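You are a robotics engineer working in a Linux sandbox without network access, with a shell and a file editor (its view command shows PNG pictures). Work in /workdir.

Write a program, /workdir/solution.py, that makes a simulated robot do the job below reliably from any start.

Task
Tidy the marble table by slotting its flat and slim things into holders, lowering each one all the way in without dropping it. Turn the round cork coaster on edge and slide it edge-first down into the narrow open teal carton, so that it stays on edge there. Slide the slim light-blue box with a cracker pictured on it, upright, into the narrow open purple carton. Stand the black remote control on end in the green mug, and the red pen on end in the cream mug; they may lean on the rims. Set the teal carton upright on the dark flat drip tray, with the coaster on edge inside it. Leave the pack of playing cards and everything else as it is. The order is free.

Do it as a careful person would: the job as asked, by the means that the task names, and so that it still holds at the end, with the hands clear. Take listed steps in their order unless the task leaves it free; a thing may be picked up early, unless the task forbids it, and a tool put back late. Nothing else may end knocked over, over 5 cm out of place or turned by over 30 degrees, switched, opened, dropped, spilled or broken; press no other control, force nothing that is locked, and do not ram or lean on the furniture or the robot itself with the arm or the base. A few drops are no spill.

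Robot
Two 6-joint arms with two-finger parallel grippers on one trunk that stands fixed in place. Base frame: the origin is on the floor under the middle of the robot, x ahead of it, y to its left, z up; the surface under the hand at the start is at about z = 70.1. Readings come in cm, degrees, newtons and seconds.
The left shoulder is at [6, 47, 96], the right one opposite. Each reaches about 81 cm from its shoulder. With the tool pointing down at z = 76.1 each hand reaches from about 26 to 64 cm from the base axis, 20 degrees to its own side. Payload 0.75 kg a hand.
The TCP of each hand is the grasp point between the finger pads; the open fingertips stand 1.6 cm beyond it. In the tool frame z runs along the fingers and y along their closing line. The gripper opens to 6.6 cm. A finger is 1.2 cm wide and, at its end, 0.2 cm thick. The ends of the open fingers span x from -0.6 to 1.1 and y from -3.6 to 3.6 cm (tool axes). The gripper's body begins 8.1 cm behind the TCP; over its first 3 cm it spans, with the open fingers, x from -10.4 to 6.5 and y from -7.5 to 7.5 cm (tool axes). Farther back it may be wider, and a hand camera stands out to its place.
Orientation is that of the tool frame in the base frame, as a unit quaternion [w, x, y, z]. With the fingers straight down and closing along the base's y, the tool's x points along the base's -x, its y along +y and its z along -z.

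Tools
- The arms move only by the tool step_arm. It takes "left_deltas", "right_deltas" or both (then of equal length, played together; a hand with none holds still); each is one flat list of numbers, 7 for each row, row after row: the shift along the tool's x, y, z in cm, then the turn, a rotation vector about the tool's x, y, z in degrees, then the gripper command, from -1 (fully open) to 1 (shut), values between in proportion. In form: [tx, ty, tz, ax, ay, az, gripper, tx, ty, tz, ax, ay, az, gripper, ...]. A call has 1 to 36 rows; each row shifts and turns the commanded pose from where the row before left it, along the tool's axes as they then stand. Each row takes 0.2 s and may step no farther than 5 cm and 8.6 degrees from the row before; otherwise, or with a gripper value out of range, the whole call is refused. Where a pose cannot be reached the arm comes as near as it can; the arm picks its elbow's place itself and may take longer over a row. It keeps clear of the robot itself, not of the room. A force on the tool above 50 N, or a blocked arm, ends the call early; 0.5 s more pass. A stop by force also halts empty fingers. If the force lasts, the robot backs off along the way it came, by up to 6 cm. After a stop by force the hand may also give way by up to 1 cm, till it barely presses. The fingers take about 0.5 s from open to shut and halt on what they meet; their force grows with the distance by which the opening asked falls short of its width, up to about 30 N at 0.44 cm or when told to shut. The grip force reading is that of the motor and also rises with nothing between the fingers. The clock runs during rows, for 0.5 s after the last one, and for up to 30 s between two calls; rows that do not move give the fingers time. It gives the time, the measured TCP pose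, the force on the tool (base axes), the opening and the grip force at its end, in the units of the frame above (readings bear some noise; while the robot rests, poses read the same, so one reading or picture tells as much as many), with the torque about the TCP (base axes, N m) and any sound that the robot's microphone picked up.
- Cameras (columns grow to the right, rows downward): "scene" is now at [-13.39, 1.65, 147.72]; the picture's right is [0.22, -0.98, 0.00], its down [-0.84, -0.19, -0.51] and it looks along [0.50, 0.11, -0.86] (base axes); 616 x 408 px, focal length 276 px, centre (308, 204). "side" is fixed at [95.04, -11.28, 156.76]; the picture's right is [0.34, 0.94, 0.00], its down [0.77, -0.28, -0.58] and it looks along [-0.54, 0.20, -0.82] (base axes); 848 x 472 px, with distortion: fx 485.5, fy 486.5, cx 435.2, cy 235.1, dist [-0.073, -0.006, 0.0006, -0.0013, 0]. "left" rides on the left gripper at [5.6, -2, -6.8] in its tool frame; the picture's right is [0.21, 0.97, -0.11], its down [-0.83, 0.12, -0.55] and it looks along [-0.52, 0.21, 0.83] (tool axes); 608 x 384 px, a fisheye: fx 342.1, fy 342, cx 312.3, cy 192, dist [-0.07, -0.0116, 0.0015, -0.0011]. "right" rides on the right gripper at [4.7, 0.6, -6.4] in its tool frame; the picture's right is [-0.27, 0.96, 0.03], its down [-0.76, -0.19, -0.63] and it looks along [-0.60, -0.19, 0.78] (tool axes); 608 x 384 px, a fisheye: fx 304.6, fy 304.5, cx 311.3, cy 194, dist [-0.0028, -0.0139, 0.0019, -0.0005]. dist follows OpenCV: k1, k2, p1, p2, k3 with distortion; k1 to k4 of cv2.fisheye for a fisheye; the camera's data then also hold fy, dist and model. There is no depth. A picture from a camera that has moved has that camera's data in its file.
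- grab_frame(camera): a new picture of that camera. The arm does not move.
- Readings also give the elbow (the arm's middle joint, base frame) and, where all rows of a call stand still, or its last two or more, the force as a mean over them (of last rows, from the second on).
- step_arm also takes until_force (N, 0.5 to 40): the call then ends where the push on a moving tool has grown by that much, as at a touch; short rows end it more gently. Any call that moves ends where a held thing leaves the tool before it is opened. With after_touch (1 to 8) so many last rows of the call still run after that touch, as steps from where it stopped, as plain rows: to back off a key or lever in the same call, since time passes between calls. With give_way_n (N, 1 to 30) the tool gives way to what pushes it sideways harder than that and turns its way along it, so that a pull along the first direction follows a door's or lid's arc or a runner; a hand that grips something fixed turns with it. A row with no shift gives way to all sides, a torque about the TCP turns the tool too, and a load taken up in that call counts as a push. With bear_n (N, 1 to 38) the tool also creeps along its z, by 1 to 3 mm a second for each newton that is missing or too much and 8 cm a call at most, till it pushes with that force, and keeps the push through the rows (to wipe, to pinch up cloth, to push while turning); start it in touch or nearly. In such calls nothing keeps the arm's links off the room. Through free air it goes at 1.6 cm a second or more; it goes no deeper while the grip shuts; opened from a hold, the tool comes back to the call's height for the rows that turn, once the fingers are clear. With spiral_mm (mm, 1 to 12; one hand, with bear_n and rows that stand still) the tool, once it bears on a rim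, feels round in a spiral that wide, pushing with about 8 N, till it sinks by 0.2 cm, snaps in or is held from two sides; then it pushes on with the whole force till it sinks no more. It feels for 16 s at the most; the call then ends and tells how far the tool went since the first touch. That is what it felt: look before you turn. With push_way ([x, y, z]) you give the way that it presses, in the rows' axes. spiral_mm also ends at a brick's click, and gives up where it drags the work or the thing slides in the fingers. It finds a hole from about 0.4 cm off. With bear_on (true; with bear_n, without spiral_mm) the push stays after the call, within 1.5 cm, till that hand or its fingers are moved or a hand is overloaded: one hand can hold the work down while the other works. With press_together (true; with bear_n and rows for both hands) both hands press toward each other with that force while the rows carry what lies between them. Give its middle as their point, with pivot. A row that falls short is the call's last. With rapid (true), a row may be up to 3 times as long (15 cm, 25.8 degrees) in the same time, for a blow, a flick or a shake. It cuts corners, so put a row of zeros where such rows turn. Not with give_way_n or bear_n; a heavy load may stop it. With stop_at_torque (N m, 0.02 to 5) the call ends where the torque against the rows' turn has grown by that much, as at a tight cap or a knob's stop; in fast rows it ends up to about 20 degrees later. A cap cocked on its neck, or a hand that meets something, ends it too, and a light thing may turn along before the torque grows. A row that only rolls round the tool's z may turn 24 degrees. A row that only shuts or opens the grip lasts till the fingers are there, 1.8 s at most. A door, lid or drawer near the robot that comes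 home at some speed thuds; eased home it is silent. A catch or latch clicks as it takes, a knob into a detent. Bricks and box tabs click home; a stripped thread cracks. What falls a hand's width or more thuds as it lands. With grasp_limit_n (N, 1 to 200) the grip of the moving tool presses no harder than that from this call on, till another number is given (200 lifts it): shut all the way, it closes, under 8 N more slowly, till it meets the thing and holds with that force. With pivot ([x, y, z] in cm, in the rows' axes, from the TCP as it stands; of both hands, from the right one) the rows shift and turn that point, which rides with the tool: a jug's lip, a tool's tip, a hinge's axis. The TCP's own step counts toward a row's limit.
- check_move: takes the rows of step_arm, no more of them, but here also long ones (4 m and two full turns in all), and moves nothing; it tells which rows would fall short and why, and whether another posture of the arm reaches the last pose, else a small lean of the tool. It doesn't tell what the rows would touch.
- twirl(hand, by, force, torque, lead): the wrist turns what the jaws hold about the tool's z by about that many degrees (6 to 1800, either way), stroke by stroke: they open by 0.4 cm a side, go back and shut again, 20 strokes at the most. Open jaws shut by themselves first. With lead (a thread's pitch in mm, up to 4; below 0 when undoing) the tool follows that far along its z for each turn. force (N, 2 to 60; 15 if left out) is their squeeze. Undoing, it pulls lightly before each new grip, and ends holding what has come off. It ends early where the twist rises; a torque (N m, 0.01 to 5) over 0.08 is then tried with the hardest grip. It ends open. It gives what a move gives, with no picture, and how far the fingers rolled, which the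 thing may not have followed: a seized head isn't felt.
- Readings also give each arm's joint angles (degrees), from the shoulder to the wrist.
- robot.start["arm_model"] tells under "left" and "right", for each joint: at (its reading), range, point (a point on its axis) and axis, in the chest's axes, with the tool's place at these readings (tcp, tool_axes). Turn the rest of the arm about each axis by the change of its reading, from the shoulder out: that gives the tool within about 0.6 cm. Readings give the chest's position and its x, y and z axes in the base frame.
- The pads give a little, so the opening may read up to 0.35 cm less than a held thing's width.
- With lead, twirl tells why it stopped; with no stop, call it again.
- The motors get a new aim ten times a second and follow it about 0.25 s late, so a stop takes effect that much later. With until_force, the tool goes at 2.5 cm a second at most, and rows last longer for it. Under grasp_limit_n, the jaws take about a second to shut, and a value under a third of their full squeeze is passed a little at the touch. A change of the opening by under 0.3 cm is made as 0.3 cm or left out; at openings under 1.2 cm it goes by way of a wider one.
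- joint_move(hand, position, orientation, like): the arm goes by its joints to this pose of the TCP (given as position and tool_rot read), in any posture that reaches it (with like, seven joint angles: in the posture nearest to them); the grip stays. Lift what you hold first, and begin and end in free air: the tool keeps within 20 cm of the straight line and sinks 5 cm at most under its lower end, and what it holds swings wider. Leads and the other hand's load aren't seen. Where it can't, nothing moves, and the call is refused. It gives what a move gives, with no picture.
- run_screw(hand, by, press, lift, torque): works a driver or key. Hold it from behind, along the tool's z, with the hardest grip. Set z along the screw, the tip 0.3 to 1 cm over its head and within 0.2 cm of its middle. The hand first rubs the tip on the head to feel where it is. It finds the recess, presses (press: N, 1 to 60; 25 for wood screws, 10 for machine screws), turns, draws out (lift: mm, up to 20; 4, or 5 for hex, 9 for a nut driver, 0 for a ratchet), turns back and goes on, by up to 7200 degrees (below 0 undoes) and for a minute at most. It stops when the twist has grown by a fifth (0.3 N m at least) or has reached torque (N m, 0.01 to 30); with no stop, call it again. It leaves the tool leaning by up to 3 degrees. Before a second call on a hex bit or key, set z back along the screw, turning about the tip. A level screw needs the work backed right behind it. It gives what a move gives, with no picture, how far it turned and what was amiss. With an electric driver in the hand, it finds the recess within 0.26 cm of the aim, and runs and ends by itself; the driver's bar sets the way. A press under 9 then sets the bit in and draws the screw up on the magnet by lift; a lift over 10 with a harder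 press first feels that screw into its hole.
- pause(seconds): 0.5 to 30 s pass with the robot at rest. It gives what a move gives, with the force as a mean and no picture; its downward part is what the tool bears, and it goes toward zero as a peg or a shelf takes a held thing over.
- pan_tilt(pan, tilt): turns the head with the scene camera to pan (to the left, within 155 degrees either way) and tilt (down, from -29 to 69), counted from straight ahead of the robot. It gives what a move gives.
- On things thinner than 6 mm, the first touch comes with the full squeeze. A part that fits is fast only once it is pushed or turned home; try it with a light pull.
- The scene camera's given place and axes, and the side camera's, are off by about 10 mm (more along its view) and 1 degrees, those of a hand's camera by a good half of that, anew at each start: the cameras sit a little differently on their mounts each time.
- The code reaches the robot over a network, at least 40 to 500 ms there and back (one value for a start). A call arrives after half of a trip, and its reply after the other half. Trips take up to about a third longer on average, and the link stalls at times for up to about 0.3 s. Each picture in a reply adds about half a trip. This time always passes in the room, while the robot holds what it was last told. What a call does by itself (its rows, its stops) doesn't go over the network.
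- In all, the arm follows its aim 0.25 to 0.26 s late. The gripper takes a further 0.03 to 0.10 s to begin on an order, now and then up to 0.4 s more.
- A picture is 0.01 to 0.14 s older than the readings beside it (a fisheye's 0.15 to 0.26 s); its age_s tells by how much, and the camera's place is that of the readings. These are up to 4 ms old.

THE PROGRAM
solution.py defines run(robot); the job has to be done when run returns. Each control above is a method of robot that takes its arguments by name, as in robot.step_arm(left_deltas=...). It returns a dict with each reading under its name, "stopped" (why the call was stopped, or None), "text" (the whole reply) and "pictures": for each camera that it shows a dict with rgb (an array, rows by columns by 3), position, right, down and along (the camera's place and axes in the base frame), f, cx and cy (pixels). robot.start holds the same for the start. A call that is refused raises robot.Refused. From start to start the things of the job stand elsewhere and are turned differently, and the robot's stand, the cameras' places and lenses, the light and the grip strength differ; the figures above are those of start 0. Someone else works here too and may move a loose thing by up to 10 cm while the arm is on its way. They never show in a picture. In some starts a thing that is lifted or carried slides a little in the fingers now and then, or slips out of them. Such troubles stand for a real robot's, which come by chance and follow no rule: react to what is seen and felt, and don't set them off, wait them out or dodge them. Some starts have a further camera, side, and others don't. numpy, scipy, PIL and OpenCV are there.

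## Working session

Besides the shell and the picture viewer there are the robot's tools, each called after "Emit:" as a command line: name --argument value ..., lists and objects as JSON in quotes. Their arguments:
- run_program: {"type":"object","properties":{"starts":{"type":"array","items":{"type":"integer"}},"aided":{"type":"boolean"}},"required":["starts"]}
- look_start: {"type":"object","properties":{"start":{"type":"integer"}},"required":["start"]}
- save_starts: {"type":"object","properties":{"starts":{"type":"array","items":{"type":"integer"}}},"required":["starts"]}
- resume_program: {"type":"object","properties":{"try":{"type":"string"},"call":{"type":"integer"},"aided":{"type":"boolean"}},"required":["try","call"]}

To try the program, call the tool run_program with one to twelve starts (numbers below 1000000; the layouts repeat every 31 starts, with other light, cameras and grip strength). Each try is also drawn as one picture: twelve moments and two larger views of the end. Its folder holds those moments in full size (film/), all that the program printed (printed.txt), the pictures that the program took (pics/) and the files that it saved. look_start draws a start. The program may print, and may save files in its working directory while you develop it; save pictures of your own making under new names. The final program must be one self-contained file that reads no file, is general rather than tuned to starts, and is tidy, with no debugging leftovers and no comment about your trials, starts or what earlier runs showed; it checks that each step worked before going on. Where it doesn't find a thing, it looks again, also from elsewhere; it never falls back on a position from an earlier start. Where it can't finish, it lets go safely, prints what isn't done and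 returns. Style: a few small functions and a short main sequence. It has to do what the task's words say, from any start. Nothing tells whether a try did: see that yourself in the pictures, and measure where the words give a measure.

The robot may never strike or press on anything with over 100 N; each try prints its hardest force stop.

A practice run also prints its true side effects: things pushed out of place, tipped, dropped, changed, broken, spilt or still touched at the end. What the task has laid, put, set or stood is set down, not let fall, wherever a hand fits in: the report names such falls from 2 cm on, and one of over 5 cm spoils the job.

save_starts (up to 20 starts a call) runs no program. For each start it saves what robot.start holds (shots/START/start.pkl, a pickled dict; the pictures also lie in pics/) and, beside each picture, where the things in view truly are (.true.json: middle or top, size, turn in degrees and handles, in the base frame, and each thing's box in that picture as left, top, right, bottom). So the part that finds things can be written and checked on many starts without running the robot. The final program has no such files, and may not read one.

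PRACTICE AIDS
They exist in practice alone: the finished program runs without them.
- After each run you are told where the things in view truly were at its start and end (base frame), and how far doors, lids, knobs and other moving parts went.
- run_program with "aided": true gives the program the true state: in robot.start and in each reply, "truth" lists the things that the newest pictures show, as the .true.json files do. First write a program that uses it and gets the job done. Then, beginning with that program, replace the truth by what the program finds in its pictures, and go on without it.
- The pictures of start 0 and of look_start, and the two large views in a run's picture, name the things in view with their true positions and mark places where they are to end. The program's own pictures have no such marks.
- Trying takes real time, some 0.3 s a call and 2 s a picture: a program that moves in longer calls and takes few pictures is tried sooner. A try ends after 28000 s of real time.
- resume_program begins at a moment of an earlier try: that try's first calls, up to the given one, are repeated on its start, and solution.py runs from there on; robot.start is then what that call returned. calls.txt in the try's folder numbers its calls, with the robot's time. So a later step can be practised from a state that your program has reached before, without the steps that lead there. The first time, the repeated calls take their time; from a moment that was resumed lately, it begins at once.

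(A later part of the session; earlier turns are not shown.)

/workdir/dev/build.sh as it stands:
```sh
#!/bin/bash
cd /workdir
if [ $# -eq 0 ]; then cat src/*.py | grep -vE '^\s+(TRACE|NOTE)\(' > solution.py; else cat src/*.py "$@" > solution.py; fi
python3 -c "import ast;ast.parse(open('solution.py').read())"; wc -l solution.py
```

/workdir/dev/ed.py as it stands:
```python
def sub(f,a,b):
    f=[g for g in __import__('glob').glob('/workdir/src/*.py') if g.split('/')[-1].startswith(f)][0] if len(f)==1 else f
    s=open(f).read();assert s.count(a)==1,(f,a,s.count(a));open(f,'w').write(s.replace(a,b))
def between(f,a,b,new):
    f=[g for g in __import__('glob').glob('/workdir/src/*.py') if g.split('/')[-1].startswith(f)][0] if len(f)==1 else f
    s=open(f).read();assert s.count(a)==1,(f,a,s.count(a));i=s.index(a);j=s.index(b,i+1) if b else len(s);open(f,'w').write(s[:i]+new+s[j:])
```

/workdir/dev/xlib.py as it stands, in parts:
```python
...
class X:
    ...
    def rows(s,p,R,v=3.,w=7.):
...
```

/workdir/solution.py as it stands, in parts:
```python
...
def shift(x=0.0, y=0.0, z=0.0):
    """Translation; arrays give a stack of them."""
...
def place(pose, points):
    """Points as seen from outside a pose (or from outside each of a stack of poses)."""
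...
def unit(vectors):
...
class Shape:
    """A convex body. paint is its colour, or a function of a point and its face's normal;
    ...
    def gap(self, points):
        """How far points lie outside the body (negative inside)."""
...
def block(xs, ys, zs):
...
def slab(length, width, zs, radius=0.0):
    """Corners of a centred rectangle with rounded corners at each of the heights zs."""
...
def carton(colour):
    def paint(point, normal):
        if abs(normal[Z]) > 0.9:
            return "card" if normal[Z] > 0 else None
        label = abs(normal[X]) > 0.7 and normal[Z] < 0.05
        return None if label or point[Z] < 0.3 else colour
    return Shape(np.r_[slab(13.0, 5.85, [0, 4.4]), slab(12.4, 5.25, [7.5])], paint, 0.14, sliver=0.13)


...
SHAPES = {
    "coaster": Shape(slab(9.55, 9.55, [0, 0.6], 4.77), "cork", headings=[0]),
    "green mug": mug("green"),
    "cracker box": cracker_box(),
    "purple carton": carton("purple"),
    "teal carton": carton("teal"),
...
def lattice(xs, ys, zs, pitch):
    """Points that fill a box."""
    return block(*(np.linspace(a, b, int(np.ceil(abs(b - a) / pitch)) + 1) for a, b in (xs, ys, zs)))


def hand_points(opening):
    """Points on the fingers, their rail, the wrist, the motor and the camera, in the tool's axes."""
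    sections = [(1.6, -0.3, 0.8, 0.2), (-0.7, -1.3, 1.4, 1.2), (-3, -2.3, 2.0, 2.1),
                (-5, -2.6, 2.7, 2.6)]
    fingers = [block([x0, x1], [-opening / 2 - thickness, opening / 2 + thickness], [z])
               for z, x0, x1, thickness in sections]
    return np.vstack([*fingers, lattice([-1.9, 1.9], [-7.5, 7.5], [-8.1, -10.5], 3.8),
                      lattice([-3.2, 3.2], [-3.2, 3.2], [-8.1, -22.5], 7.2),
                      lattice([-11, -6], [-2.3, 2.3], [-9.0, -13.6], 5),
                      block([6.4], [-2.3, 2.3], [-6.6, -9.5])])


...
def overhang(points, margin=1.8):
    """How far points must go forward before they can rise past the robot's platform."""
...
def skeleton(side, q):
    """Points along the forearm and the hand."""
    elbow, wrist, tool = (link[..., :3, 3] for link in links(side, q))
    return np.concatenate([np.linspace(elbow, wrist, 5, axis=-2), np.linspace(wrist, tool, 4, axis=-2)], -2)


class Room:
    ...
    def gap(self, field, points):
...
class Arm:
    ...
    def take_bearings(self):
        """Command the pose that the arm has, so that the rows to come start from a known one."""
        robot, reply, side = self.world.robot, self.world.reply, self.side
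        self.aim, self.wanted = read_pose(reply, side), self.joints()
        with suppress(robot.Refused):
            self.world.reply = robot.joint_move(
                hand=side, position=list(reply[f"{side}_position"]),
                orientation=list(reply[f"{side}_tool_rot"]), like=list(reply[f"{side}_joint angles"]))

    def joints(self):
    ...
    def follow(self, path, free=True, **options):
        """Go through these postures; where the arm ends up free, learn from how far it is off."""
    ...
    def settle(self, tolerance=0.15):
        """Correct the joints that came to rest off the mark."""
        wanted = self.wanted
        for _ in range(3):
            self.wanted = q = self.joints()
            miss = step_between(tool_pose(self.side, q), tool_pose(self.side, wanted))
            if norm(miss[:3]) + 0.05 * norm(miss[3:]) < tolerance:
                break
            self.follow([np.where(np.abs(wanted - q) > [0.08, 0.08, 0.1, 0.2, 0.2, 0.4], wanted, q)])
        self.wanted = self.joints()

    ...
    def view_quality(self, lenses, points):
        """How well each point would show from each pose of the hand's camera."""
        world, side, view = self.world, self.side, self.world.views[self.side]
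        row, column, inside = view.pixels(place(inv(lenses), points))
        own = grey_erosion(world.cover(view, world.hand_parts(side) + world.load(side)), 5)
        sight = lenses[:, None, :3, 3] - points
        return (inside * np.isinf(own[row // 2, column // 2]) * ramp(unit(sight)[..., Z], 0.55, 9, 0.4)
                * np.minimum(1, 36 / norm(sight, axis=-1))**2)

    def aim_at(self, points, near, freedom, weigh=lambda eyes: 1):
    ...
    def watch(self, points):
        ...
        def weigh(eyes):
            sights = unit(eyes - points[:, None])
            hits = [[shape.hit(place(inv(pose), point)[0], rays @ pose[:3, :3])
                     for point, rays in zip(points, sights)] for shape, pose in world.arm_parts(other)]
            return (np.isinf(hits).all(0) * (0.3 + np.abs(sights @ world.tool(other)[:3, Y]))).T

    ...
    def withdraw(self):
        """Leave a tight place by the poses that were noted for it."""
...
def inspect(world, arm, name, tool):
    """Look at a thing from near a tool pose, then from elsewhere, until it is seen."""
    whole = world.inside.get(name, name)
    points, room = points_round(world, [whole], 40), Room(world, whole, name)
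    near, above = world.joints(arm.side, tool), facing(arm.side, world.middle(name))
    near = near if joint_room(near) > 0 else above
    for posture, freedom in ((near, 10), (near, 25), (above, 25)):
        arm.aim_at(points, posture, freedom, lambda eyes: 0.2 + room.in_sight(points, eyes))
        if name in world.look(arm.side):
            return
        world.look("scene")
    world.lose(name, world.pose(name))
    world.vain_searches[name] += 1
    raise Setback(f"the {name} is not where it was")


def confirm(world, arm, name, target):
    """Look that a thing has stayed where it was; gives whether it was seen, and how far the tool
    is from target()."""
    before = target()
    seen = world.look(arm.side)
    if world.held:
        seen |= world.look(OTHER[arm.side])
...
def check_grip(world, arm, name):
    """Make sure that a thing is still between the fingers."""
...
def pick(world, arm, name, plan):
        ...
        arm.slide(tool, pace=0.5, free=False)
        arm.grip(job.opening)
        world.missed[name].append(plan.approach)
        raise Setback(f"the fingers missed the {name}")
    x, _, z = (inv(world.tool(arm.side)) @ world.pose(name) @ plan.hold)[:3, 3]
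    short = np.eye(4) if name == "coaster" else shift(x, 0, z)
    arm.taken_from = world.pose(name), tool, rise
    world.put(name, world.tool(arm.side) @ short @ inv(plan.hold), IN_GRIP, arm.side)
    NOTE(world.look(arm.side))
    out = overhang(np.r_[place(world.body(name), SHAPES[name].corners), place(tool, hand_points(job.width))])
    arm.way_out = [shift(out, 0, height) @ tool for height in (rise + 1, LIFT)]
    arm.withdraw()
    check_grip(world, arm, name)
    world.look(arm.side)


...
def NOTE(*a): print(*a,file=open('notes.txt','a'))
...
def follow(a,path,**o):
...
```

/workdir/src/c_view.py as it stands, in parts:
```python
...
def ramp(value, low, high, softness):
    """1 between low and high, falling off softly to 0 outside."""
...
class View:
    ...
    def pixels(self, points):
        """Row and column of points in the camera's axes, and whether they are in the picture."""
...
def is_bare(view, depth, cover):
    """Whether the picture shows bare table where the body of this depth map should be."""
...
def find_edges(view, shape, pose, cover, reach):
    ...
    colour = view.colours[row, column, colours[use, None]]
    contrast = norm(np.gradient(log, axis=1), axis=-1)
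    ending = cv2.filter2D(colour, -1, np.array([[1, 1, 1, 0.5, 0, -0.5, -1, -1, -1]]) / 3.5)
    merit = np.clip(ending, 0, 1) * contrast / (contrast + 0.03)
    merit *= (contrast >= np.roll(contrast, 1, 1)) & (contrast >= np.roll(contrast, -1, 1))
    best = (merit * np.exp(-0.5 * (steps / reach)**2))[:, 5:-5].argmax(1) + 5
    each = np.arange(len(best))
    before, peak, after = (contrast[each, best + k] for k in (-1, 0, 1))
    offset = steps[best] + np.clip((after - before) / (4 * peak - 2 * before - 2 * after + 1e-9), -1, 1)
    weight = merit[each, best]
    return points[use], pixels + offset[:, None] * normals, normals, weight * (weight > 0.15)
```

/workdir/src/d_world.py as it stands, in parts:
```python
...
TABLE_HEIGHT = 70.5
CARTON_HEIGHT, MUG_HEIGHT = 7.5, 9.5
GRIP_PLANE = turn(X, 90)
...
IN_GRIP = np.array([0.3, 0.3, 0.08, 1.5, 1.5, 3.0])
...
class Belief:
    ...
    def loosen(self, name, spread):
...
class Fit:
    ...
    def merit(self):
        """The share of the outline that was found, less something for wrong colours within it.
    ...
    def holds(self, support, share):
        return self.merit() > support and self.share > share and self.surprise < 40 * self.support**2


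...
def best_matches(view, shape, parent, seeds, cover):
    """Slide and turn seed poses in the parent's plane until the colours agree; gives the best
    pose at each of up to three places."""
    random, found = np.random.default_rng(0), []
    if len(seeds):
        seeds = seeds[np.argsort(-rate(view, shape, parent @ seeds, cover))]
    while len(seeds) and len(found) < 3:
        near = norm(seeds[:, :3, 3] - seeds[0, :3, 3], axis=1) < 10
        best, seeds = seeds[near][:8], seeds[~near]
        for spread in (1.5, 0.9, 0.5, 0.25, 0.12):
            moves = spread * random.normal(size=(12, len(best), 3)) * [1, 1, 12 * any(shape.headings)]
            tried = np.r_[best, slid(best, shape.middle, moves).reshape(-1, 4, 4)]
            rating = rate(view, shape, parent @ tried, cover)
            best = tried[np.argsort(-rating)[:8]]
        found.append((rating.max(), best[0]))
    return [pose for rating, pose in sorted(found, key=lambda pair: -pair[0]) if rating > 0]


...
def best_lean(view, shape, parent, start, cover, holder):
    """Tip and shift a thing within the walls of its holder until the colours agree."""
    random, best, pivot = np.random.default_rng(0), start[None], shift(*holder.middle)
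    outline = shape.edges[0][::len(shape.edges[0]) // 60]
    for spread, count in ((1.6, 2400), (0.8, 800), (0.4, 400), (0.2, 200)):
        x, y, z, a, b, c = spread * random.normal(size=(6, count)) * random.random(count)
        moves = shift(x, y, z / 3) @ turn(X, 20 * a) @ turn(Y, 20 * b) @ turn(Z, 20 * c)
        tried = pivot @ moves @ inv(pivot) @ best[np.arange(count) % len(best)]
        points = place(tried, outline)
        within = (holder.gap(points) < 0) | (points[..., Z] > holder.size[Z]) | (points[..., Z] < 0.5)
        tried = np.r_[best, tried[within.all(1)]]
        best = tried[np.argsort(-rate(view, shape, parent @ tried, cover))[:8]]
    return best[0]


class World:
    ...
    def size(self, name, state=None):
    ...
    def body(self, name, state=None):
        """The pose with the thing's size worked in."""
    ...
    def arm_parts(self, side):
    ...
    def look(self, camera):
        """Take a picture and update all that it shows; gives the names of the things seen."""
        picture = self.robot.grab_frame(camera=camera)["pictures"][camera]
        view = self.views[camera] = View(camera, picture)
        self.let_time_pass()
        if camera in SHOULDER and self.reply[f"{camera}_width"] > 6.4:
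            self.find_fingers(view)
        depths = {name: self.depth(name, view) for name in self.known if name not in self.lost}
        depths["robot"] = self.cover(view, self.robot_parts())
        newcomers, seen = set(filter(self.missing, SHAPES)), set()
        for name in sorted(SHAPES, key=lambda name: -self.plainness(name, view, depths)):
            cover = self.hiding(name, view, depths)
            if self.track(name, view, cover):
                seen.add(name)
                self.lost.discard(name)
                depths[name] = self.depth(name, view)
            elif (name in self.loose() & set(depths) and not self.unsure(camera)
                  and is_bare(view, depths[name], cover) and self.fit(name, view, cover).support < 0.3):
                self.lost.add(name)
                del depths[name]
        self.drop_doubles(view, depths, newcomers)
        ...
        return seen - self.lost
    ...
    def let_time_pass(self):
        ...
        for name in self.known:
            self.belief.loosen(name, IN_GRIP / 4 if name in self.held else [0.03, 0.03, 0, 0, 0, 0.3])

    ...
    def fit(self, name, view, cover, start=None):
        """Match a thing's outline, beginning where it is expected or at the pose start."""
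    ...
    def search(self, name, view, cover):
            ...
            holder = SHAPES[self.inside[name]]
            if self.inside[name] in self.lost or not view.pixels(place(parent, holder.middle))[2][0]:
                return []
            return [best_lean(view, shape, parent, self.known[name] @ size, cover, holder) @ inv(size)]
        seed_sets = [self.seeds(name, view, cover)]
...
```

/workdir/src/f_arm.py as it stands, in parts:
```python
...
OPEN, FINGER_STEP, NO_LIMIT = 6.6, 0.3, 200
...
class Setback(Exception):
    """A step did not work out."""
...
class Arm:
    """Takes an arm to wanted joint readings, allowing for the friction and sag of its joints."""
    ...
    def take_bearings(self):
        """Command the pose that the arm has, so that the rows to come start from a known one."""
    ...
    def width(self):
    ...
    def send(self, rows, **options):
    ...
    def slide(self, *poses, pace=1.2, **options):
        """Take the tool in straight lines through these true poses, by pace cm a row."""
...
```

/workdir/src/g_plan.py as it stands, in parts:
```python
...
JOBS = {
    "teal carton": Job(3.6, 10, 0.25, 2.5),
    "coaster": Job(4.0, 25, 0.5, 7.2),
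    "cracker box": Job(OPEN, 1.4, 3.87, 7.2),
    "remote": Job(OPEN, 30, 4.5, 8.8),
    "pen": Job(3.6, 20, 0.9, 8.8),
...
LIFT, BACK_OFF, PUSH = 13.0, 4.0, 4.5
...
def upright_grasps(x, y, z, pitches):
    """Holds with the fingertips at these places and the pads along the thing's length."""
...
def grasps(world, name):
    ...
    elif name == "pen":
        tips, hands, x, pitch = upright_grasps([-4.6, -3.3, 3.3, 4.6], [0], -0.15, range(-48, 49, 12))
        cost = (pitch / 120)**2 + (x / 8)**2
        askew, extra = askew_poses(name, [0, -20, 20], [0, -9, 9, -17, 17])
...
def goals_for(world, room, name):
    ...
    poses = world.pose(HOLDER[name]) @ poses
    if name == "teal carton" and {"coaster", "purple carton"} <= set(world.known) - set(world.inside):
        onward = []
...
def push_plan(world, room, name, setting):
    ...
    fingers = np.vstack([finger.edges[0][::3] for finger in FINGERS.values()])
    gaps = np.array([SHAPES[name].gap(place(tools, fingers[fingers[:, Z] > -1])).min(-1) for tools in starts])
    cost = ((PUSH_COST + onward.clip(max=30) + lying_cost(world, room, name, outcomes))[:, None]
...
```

```bash
cd /workdir && cp -r src dev/src_v3 && sed -n '124,127p;151,154p' src/d_world.py; sed -n '176,178p' src/c_view.py; python3 - <<'EOF'
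exec(open('dev/ed.py').read())
sub('b','''    return Shape(np.r_[slab(13.0, 5.85, [0, 4.4]), slab(12.4, 5.25, [7.5])], paint, 0.14, sliver=0.13)''',
'''    corners = np.r_[slab(13.0, 5.85, [0, 4.4]), slab(12.4, 5.25, [7.5])]
    return Shape(corners, paint, 0.14, sliver=0.13)''')
sub('c','''    offset = steps[best] + np.clip((after - before) / (4 * peak - 2 * before - 2 * after + 1e-9), -1, 1)''',
'''    bend = 4 * peak - 2 * before - 2 * after + 1e-9
    offset = steps[best] + np.clip((after - before) / bend, -1, 1)''')
sub('d','CARTON_HEIGHT, MUG_HEIGHT = 7.5, 9.5','CARTON_HEIGHT = 7.5')
sub('d','''        return self.merit() > support and self.share > share and self.surprise < 40 * self.support**2''',
'''        return (self.merit() > support and self.share > share
                and self.surprise < 40 * self.support**2)''')
sub('d','''            moves = spread * random.normal(size=(12, len(best), 3)) * [1, 1, 12 * any(shape.headings)]''',
'''            moves = spread * random.normal(size=(12, len(best), 3))
            moves *= [1, 1, 12 * any(shape.headings)]''')
sub('d','''        within = (holder.gap(points) < 0) | (points[..., Z] > holder.size[Z]) | (points[..., Z] < 0.5)''',
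'''        within = ((holder.gap(points) < 0)
                  | (points[..., Z] > holder.size[Z]) | (points[..., Z] < 0.5))''')
sub('d','''                  and is_bare(view, depths[name], cover) and self.fit(name, view, cover).support < 0.3):''',
'''                  and is_bare(view, depths[name], cover)
                  and self.fit(name, view, cover).support < 0.3):''')
sub('d','''            self.belief.loosen(name, IN_GRIP / 4 if name in self.held else [0.03, 0.03, 0, 0, 0, 0.3])''',
'''            drift = IN_GRIP / 4 if name in self.held else [0.03, 0.03, 0, 0, 0, 0.3]
            self.belief.loosen(name, drift)''')
sub('d','''            if self.inside[name] in self.lost or not view.pixels(place(parent, holder.middle))[2][0]:
                return []
            return [best_lean(view, shape, parent, self.known[name] @ size, cover, holder) @ inv(size)]''',
'''            in_picture = view.pixels(place(parent, holder.middle))[2][0]
            if self.inside[name] in self.lost or not in_picture:
                return []
            start = self.known[name] @ size
            return [best_lean(view, shape, parent, start, cover, holder) @ inv(size)]''')
sub('e','''    return block(*(np.linspace(a, b, int(np.ceil(abs(b - a) / pitch)) + 1) for a, b in (xs, ys, zs)))''',
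'''    return block(*(np.linspace(a, b, int(np.ceil(abs(b - a) / pitch)) + 1)
                   for a, b in (xs, ys, zs)))''')
sub('e','''"""Points on the fingers, their rail, the wrist, the motor and the camera, in the tool's axes."""''','''"""Points on the fingers, their rail, the wrist, the motor and the camera, in tool axes."""''')
sub('e','''    return np.concatenate([np.linspace(elbow, wrist, 5, axis=-2), np.linspace(wrist, tool, 4, axis=-2)], -2)''',
'''    return np.concatenate([np.linspace(elbow, wrist, 5, axis=-2),
                           np.linspace(wrist, tool, 4, axis=-2)], -2)''')
sub('f','''                orientation=list(reply[f"{side}_tool_rot"]), like=list(reply[f"{side}_joint angles"]))''',
'''                orientation=list(reply[f"{side}_tool_rot"]),
                like=list(reply[f"{side}_joint angles"]))''')
sub('f','''            self.follow([np.where(np.abs(wanted - q) > [0.08, 0.08, 0.1, 0.2, 0.2, 0.4], wanted, q)])''',
'''            off = np.abs(wanted - q) > [0.08, 0.08, 0.1, 0.2, 0.2, 0.4]
            self.follow([np.where(off, wanted, q)])''')
sub('f','''        return (inside * np.isinf(own[row // 2, column // 2]) * ramp(unit(sight)[..., Z], 0.55, 9, 0.4)
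''','''        return (inside * np.isinf(own[row // 2, column // 2])
                * ramp(unit(sight)[..., Z], 0.55, 9, 0.4)
''')
sub('f','''                     for point, rays in zip(points, sights)] for shape, pose in world.arm_parts(other)]''',
'''                     for point, rays in zip(points, sights)]
                    for shape, pose in world.arm_parts(other)]''')
sub('g','''        tips, hands, x, pitch = upright_grasps([-4.6, -3.3, 3.3, 4.6], [0], -0.15, range(-48, 49, 12))''',
'''        tips, hands, x, pitch = upright_grasps([-4.6, -3.3, 3.3, 4.6], [0], -0.15,
                                               range(-48, 49, 12))''')
sub('g','''    if name == "teal carton" and {"coaster", "purple carton"} <= set(world.known) - set(world.inside):''',
'''    lying_about = set(world.known) - set(world.inside)
    if name == "teal carton" and {"coaster", "purple carton"} <= lying_about:''')
sub('g','''    gaps = np.array([SHAPES[name].gap(place(tools, fingers[fingers[:, Z] > -1])).min(-1) for tools in starts])''',
'''    fingertips = fingers[fingers[:, Z] > -1]
    gaps = np.array([SHAPES[name].gap(place(tools, fingertips)).min(-1) for tools in starts])''')
sub('h','''    NOTE(world.look(arm.side))
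    out = overhang(np.r_[place(world.body(name), SHAPES[name].corners), place(tool, hand_points(job.width))])
    arm.way_out = [shift(out, 0, height) @ tool for height in (rise + 1, LIFT)]
    arm.withdraw()
    check_grip(world, arm, name)
    world.look(arm.side)
''','''    world.look(arm.side)
    lift(world, arm, name)


def lift(world, arm, name):
    """Raise a thing that has just been grasped, and see that it has come along."""
    _, tool, rise = arm.taken_from
    out = overhang(np.r_[place(world.body(name), SHAPES[name].corners),
                         place(tool, hand_points(JOBS[name].width))])
    arm.way_out = [shift(out, 0, height) @ tool for height in (rise + 1, LIFT)]
    arm.withdraw()
    check_grip(world, arm, name)
    world.look(arm.side)
''')
EOF
grep -nw "lift\|bend\|corners\|drift" src/[abc]*.py src/g_plan.py | cut -c1-120 | head -24; dev/build.sh; awk 'length>100' solution.py | wc -l; grep -n "#" solution.py | grep -v "# ------" | cut -c1-130
```

```text
        best, seeds = seeds[near][:8], seeds[~near]
        for spread in (1.5, 0.9, 0.5, 0.25, 0.12):
            moves = spread * random.normal(size=(12, len(best), 3)) * [1, 1, 12 * any(shape.headings)]
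            tried = np.r_[best, slid(best, shape.middle, moves).reshape(-1, 4, 4)]
        tried = pivot @ moves @ inv(pivot) @ best[np.arange(count) % len(best)]
        points = place(tried, outline)
        within = (holder.gap(points) < 0) | (points[..., Z] > holder.size[Z]) | (points[..., Z] < 0.5)
        tried = np.r_[best, tried[within.all(1)]]
    before, peak, after = (contrast[each, best + k] for k in (-1, 0, 1))
    offset = steps[best] + np.clip((after - before) / (4 * peak - 2 * before - 2 * after + 1e-9), -1, 1)
    weight = merit[each, best]
src/b_shapes.py:25:    def __init__(self, corners, paint=None, rough=0.08, halo=0.0, sliver=0.0,
src/b_shapes.py:27:        hull = ConvexHull(corners)
src/b_shapes.py:29:        self.corners = hull.points[hull.vertices]
src/b_shapes.py:31:        self.middle = (self.corners.min(0) + self.corners.max(0)) / 2
src/b_shapes.py:32:        self.size = np.ptp(self.corners, axis=0)
src/b_shapes.py:79:        let_in = open_top & (eye[Z] + enter * rays[:, Z] > self.corners[:, Z].max() - 0.01)
src/b_shapes.py:88:    """Corners of a centred rectangle with rounded corners at each of the heights zs."""
src/b_shapes.py:101:    corners = np.r_[slab(13.0, 5.85, [0, 4.4]), slab(12.4, 5.25, [7.5])]
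src/b_shapes.py:102:    return Shape(corners, paint, 0.14, sliver=0.13)
src/c_view.py:69:        bent = self.bend(np.minimum(np.arctan2(radius, points[..., Z]), 1.4))
src/c_view.py:72:    def bend(self, angle):
src/c_view.py:82:        angle = np.interp(norm(flat, axis=-1), self.bend(angles), angles)[..., None]
src/c_view.py:177:    bend = 4 * peak - 2 * before - 2 * after + 1e-9
src/c_view.py:178:    offset = steps[best] + np.clip((after - before) / bend, -1, 1)
src/g_plan.py:92:        to_rim = ([11.3, 6.9] - np.abs(place(poses, size * shape.corners)[..., :2])).min((1, 2))
src/g_plan.py:116:    rim = place(room.world.body(HOLDER[name]), SHAPES[HOLDER[name]].corners)[:, Z].max()
src/g_plan.py:184:    """Places to push at on a slab's sides and corners, as poses whose y is the way of the push,
1922 solution.py
0
122:# Hue (from, to), saturation (from, to) and brightness (from, to) against the grey marble.
471:# The shares of its outline that must be found, and of its surface that must be in view,
472:# for a thing to count as found in a new place.
644:    # Poses by the present estimate, or by the given state.
745:    # Taking in a picture.
1322:# For each thing: the opening to take it with, the grip force (N), the width that the shut
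1323:# fingers read, and how far it is lowered into its holder.
```

```bash
cd /workdir && python3 - <<'EOF'
exec(open('dev/ed.py').read())
between('f','    def send(self, rows, **options):','    def follow(self','''    def send(self, rows, **options):
        robot, grip = self.world.robot, np.clip(1 - 2 * self.opening / OPEN, -1, 1)
        for first in range(0, len(rows), 36):
            deltas = [float(number) for row in rows[first:first + 36] for number in (*row, grip)]
            try:
                reply = robot.step_arm(**{f"{self.side}_deltas": deltas}, **options)
                self.world.reply = reply
                trouble = "out of reach" if "out of reach" in reply["text"] else reply["stopped"]
            except robot.Refused as refusal:
                trouble = f"refused, {refusal}"
            if trouble:
                self.take_bearings()
                raise Setback(f"the {self.side} arm stopped: {trouble}")

''')
EOF
cat dev/f_drop.py
```

```text
_wd=Arm.withdraw;DROPPED=set()
def withdraw(a):
    w=a.world
    for n in w.held:
        if n not in DROPPED and w.held[n]==a.side:
            DROPPED.add(n);h=np.random.default_rng().uniform(1,4);NOTE('DROP',n,round(h,1));print('inject drop',n,round(h,1))
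            a.slide(shift(z=h)@w.tool(a.side));a.grip(min(a.width()+(3 if n=='coaster' else 1),OPEN))
            a.slide(w.tool(a.side)@shift(z=-3.5),pace=2);a.grip(0.0);a.take_bearings();raise Setback('injected drop')
    _wd(a)
Arm.withdraw=withdraw
```

```bash
cd /workdir && cat > dev/f_drop2.py <<'EOF'
_wd=Arm.withdraw;DROPPED=set()
def withdraw(a):
    w=a.world;n='cracker box'
    if n not in DROPPED and w.held.get(n)==a.side:
        DROPPED.add(n);o=a.opening;NOTE('DROP');print('inject drop')
        a.slide(shift(z=1.5)@w.tool(a.side));a.grip(a.width()+1)
        a.slide(w.tool(a.side)@shift(z=-4),pace=2);a.grip(o)
    _wd(a)
Arm.withdraw=withdraw
del JOBS['remote'],JOBS['pen']
EOF
dev/build.sh dev/hooks.py dev/f_drop2.py
```

```text
1991 solution.py
```

Emit:
run_program --starts '[172,173]' --aided true

```text
start 172: the program ran to its end; ended at 392 s after 200 calls; force stops 1, the hardest at 50 N; side effects: none; picture: runs/078_start172/film.png
truly, at the start (base frame, cm): remote control middle [30.3, -12.7, 71.7], turned -175.0 degrees; pen middle [29.1, 5.6, 71.3], turned 106.0 degrees; mug top [62.5, -12.9, 71.5], turned 109.0 degrees; coaster middle [40.4, 23.8, 78.3], turned -83.0 degrees; tea carton top [45.6, 9.3, 71.1], turned 116.0 degrees; cracker box middle [30.9, 40.4, 76.9], turned 167.0 degrees; tea carton top [40.4, 23.8, 71.1], turned 7.0 degrees; peppermint tea box middle [45.6, 9.3, 74.4], turned 116.0 degrees; drip tray middle [64.2, 15.9, 71.6], turned -156.0 degrees; pack of cards middle [42.8, -9.2, 81.3], turned -83.0 degrees; berry tea box middle [40.4, 23.8, 74.4], turned 7.0 degrees; embossed glass middle [48.0, 46.6, 76.2], turned -56.0 degrees; embossed glass middle [61.0, 34.3, 76.2], turned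 9.0 degrees; mug middle [46.0, -8.8, 75.6], turned 7.0 degrees; embossed glass middle [43.0, 59.4, 76.2], turned -36.0 degrees; embossed glass middle [54.4, 58.5, 76.2], turned -54.0 degrees
truly, at the end (base frame, cm): remote control middle [30.3, -12.7, 71.7], turned -175.0 degrees; pen middle [29.1, 5.6, 71.3], turned 106.0 degrees; mug top [62.5, -12.9, 71.5], turned 109.0 degrees; coaster middle [60.2, 18.0, 76.0], turned 134.0 degrees; tea carton top [60.5, 16.1, 71.4], turned -156.0 degrees; cracker box middle [40.4, 24.0, 77.1], turned -83.0 degrees; peppermint tea box middle [60.5, 16.1, 74.7], turned -156.0 degrees; drip tray middle [64.2, 15.9, 71.6], turned -156.0 degrees; embossed glass middle [43.0, 59.4, 76.2], turned -36.0 degrees
truly, parts that move: tea box flap turns from 0 (shut) to 160 (open) degrees: 80 at the start, 80 to 80 on the way, 80 at the end
inject drop
Setback: the left arm stopped: stopped in row 6 (left hand): the force on the tool passed its limit at 50 N (the readings are from after the stop); the commanded pose is now the measured one.

start 173: the program ran to its end; ended at 415 s after 212 calls; force stops 0; side effects: none; picture: runs/078_start173/film.png
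truly, at the start (base frame, cm): remote control middle [25.4, -12.0, 71.5], turned -5.0 degrees; mug top [31.7, -34.6, 71.4], turned -12.0 degrees; pen middle [31.4, 18.9, 71.2], turned -39.0 degrees; mug top [52.7, -10.6, 71.4], turned 106.0 degrees; coaster middle [41.6, 27.9, 78.4], turned -94.0 degrees; tea carton top [33.1, 8.0, 71.0], turned -2.0 degrees; cracker box middle [39.8, 53.4, 76.9], turned -88.0 degrees; tea carton top [41.6, 27.9, 71.0], turned -4.0 degrees; peppermint tea box middle [33.1, 8.0, 74.4], turned -2.0 degrees; drip tray middle [65.3, 14.6, 71.4], turned 82.0 degrees; pack of cards middle [37.6, -4.9, 81.1], turned -94.0 degrees; mug middle [40.9, -5.1, 75.4], turned -4.0 degrees; berry tea box middle [41.6, 27.9, 74.4], turned -4.0 degrees; mug middle [52.2, -8.9, 75.4], turned 106.0 degrees; embossed glass middle [57.1, 47.1, 76.1], turned 30.0 degrees; mug middle [33.4, -35.0, 75.4], turned -12.0 degrees
truly, at the end (base frame, cm): remote control middle [25.4, -12.0, 71.5], turned -5.0 degrees; pen middle [31.4, 18.9, 71.2], turned -39.0 degrees; mug top [52.7, -10.6, 71.4], turned 106.0 degrees; coaster middle [62.6, 14.3, 76.0], turned -162.0 degrees; tea carton top [64.4, 14.8, 71.3], turned 106.0 degrees; cracker box middle [41.4, 27.8, 77.2], turned -93.0 degrees; tea carton top [41.6, 27.9, 71.0], turned -4.0 degrees; peppermint tea box middle [64.4, 14.8, 74.7], turned 106.0 degrees; drip tray middle [65.3, 14.6, 71.4], turned 82.0 degrees
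truly, parts that move: left table drawer slides from 0 (shut) to 440 (open) mm: 0 at the start, 0 to 0 on the way, 0 at the end
inject drop
Setback: the cracker box slipped out of the fingers.
```

```bash
cd /workdir && L=$(grep -n "^DROP" runs/078_start172/notes.txt | cut -d: -f1); sed -n "$((L-3)),$((L+42))p" runs/078_start172/notes.txt | cut -c1-140
```

```text
         move l 1 to [-14.   4. 139.  -4.  38.  87.] miss [ 0.1  -0.03 -0.08] w 3.66
touch 3.706 3.65 3.66 2.3
  pic 48 l 284 crac* pen   T:[0.6 0.1 4.8] err [0.3 0.1 0.2] tilt 1 z70.8
DROP
         move l 2 to [-14.   2. 138.  -4.  42.  87.] miss [-0.04  0.01 -0.21] w 3.66
         move l 2 to [-14.  -4. 135.  -4.  51.  87.] miss [-0.1   0.04  0.08] w 4.69
! SETBACK pick the left arm stopped: stopped in row 6 (left hand): the force on the tool passed its limit at 50 N (the readings are from aft
  pic 49 s 295 gree crac purp teal crea remo pen tray  
PLAN cracker box left 0.0 Plan False
> pick cracker box
         move l 7 to [-13. -14. 128.  -4.  68.  89.] miss [ 0.21 -0.07  0.02] w 6.57
  pic 50 l 299 crac purp remo pen tray  
         move l 1 to [-13. -14. 127.  -4.  68.  87.] miss [ 0.07 -0.04 -0.05] w 6.57
         move l 4 to [-13.  -9. 133.  -4.  58.  87.] miss [ 0.28 -0.08  0.36] w 6.57
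  pic 51 l 303 crac purp remo pen  
confirm cracker box True [ 0.   0.  -0.  -0.  -0.  -0.4] [ 0.1 -0.2  4.3  0.3  0.2 -0.2]
         move l 4 to [-13.  -4. 136.  -4.  49.  87.] miss [ 0.08 -0.08 -0.04] w 6.57
  pic 52 l 306 crac purp remo pen  
confirm cracker box True [-0.   0.   0.  -0.   0.  -0.2] [ 0.  -0.1 -0.   0.2  0.1 -0.1]
         move l 1 to [-13.  -4. 136.  -4.  49.  87.] miss [-0.01  0.03  0.08] w 6.57
         move l 8 to [-13.   4. 139.  -4.  38.  87.] miss [ 0.04 -0.03  0.06] w 6.57
  pic 53 l 310 crac purp pen  
confirm cracker box True [-0.  -0.   0.  -0.   0.  -0.1] [ 0.   0.   0.1 -0.   0.  -0.1]
         move l 1 to [-13.   4. 139.  -4.  38.  87.] miss [-0.11  0.    0.  ] w 4.16
         move l 1 to [-13.   4. 139.  -4.  38.  87.] miss [-0.14  0.01 -0.04] w 3.86
         move l 1 to [-13.   4. 139.  -4.  38.  87.] miss [-0.14  0.01 -0.04] w 3.66
touch 3.705 3.62 3.66 3.0
  pic 54 l 314 crac* pen   T:[0.6 0.4 4.8] err [0.3 0.3 0.3] tilt 1 z70.8
         move l 18 to [-13. -14. 127.  -4.  68.  87.] miss [-0.04  0.09 -0.2 ] w 3.66
  pic 55 l 320 gree crac* purp remo tray   T:[0.5 0.3 4.9] err [0.2 0.2 0.3] tilt 1 z83.6
> slot_in cracker box
         move l 27 to [-42.  16.  86. -11.  62. -52.] miss [-0.13  0.07 -0.47] w 3.66
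  pic 56 l 328 crac* purp crea   T:[0.  0.2 4.8] err [-0.2  0.1  0.2] tilt 17 z86.7
         move l 5 to [-32.  14.  94.  -5.  72. -41.] miss [ 0.01  0.08 -0.27] w 3.66
         move r 44 to [ 68.  15.  69. -10.  65. -81.] miss [ 0.19 -0.42  0.31] w 6.6
  pic 57 l 345 crac* purp   T:[-0.   0.1  4.8] err [-0.2  0.1  0.2] tilt 0 z83.2
  pic 58 r 345 crac* purp pen   T:[-0.   0.1  4.8] err [-0.3  0.1  0.2] tilt 0 z83.2
confirm purple carton True [-0.   0.  -0.  -0.2 -0.1  0.3] [-0.1  0.2 11.9 -0.3 -0.3  0.3]
         move l 3 to [-32.  17.  97.  -5.  67. -41.] miss [0.3  0.02 0.05] w 3.66
         move l 1 to [-32.  17.  97.  -5.  66. -41.] miss [-0.08  0.06 -0.2 ] w 3.66
         move l 1 to [-32.  17.  97.  -5.  67. -41.] miss [-0.17 -0.02 -0.  ] w 3.66
         move l 1 to [-32.  17.  97.  -5.  67. -41.] miss [-0.   -0.04  0.09] w 3.66
  pic 59 l 351 crac* purp   T:[-0.1  0.1  4.8] err [-0.3  0.1  0.2] tilt 0 z80.0
  pic 60 r 351 crac* purp pen   T:[-0.1  0.1  4.8] err [-0.3  0.   0.2] tilt 0 z80.0
confirm purple carton True [-0.   0.   0.   0.1  0.2  0.1] [-0.1  0.1  0.1  0.   0.1  0.1]
         move l 1 to [-31.  17.  97.  -5.  67. -41.] miss [-0.05 -0.1   0.09] w 3.66
```

```bash
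cd /workdir && cat dev/build.sh && dev/build.sh && wc -l solution.py && grep -n "TRACE\|NOTE\|truth\|open(\|pickle\|imwrite\|import " solution.py | head -30 && python3 -c "import ast;ast.parse(open('solution.py').read());print('ok')"
```

```text
#!/bin/bash
cd /workdir
if [ $# -eq 0 ]; then cat src/*.py | grep -vE '^\s+(TRACE|NOTE)\(' > solution.py; else cat src/*.py "$@" > solution.py; fi
python3 -c "import ast;ast.parse(open('solution.py').read())"; wc -l solution.py
1926 solution.py
1926 solution.py
5:from collections import Counter, namedtuple
6:from contextlib import suppress
7:from copy import copy, deepcopy
8:from itertools import combinations, product
10:import cv2
11:import numpy as np
12:from numpy.linalg import inv, norm
13:from scipy.ndimage import distance_transform_edt, gaussian_filter, grey_erosion, map_coordinates
14:from scipy.spatial import ConvexHull, Delaunay
15:from scipy.spatial.transform import Rotation
ok
```

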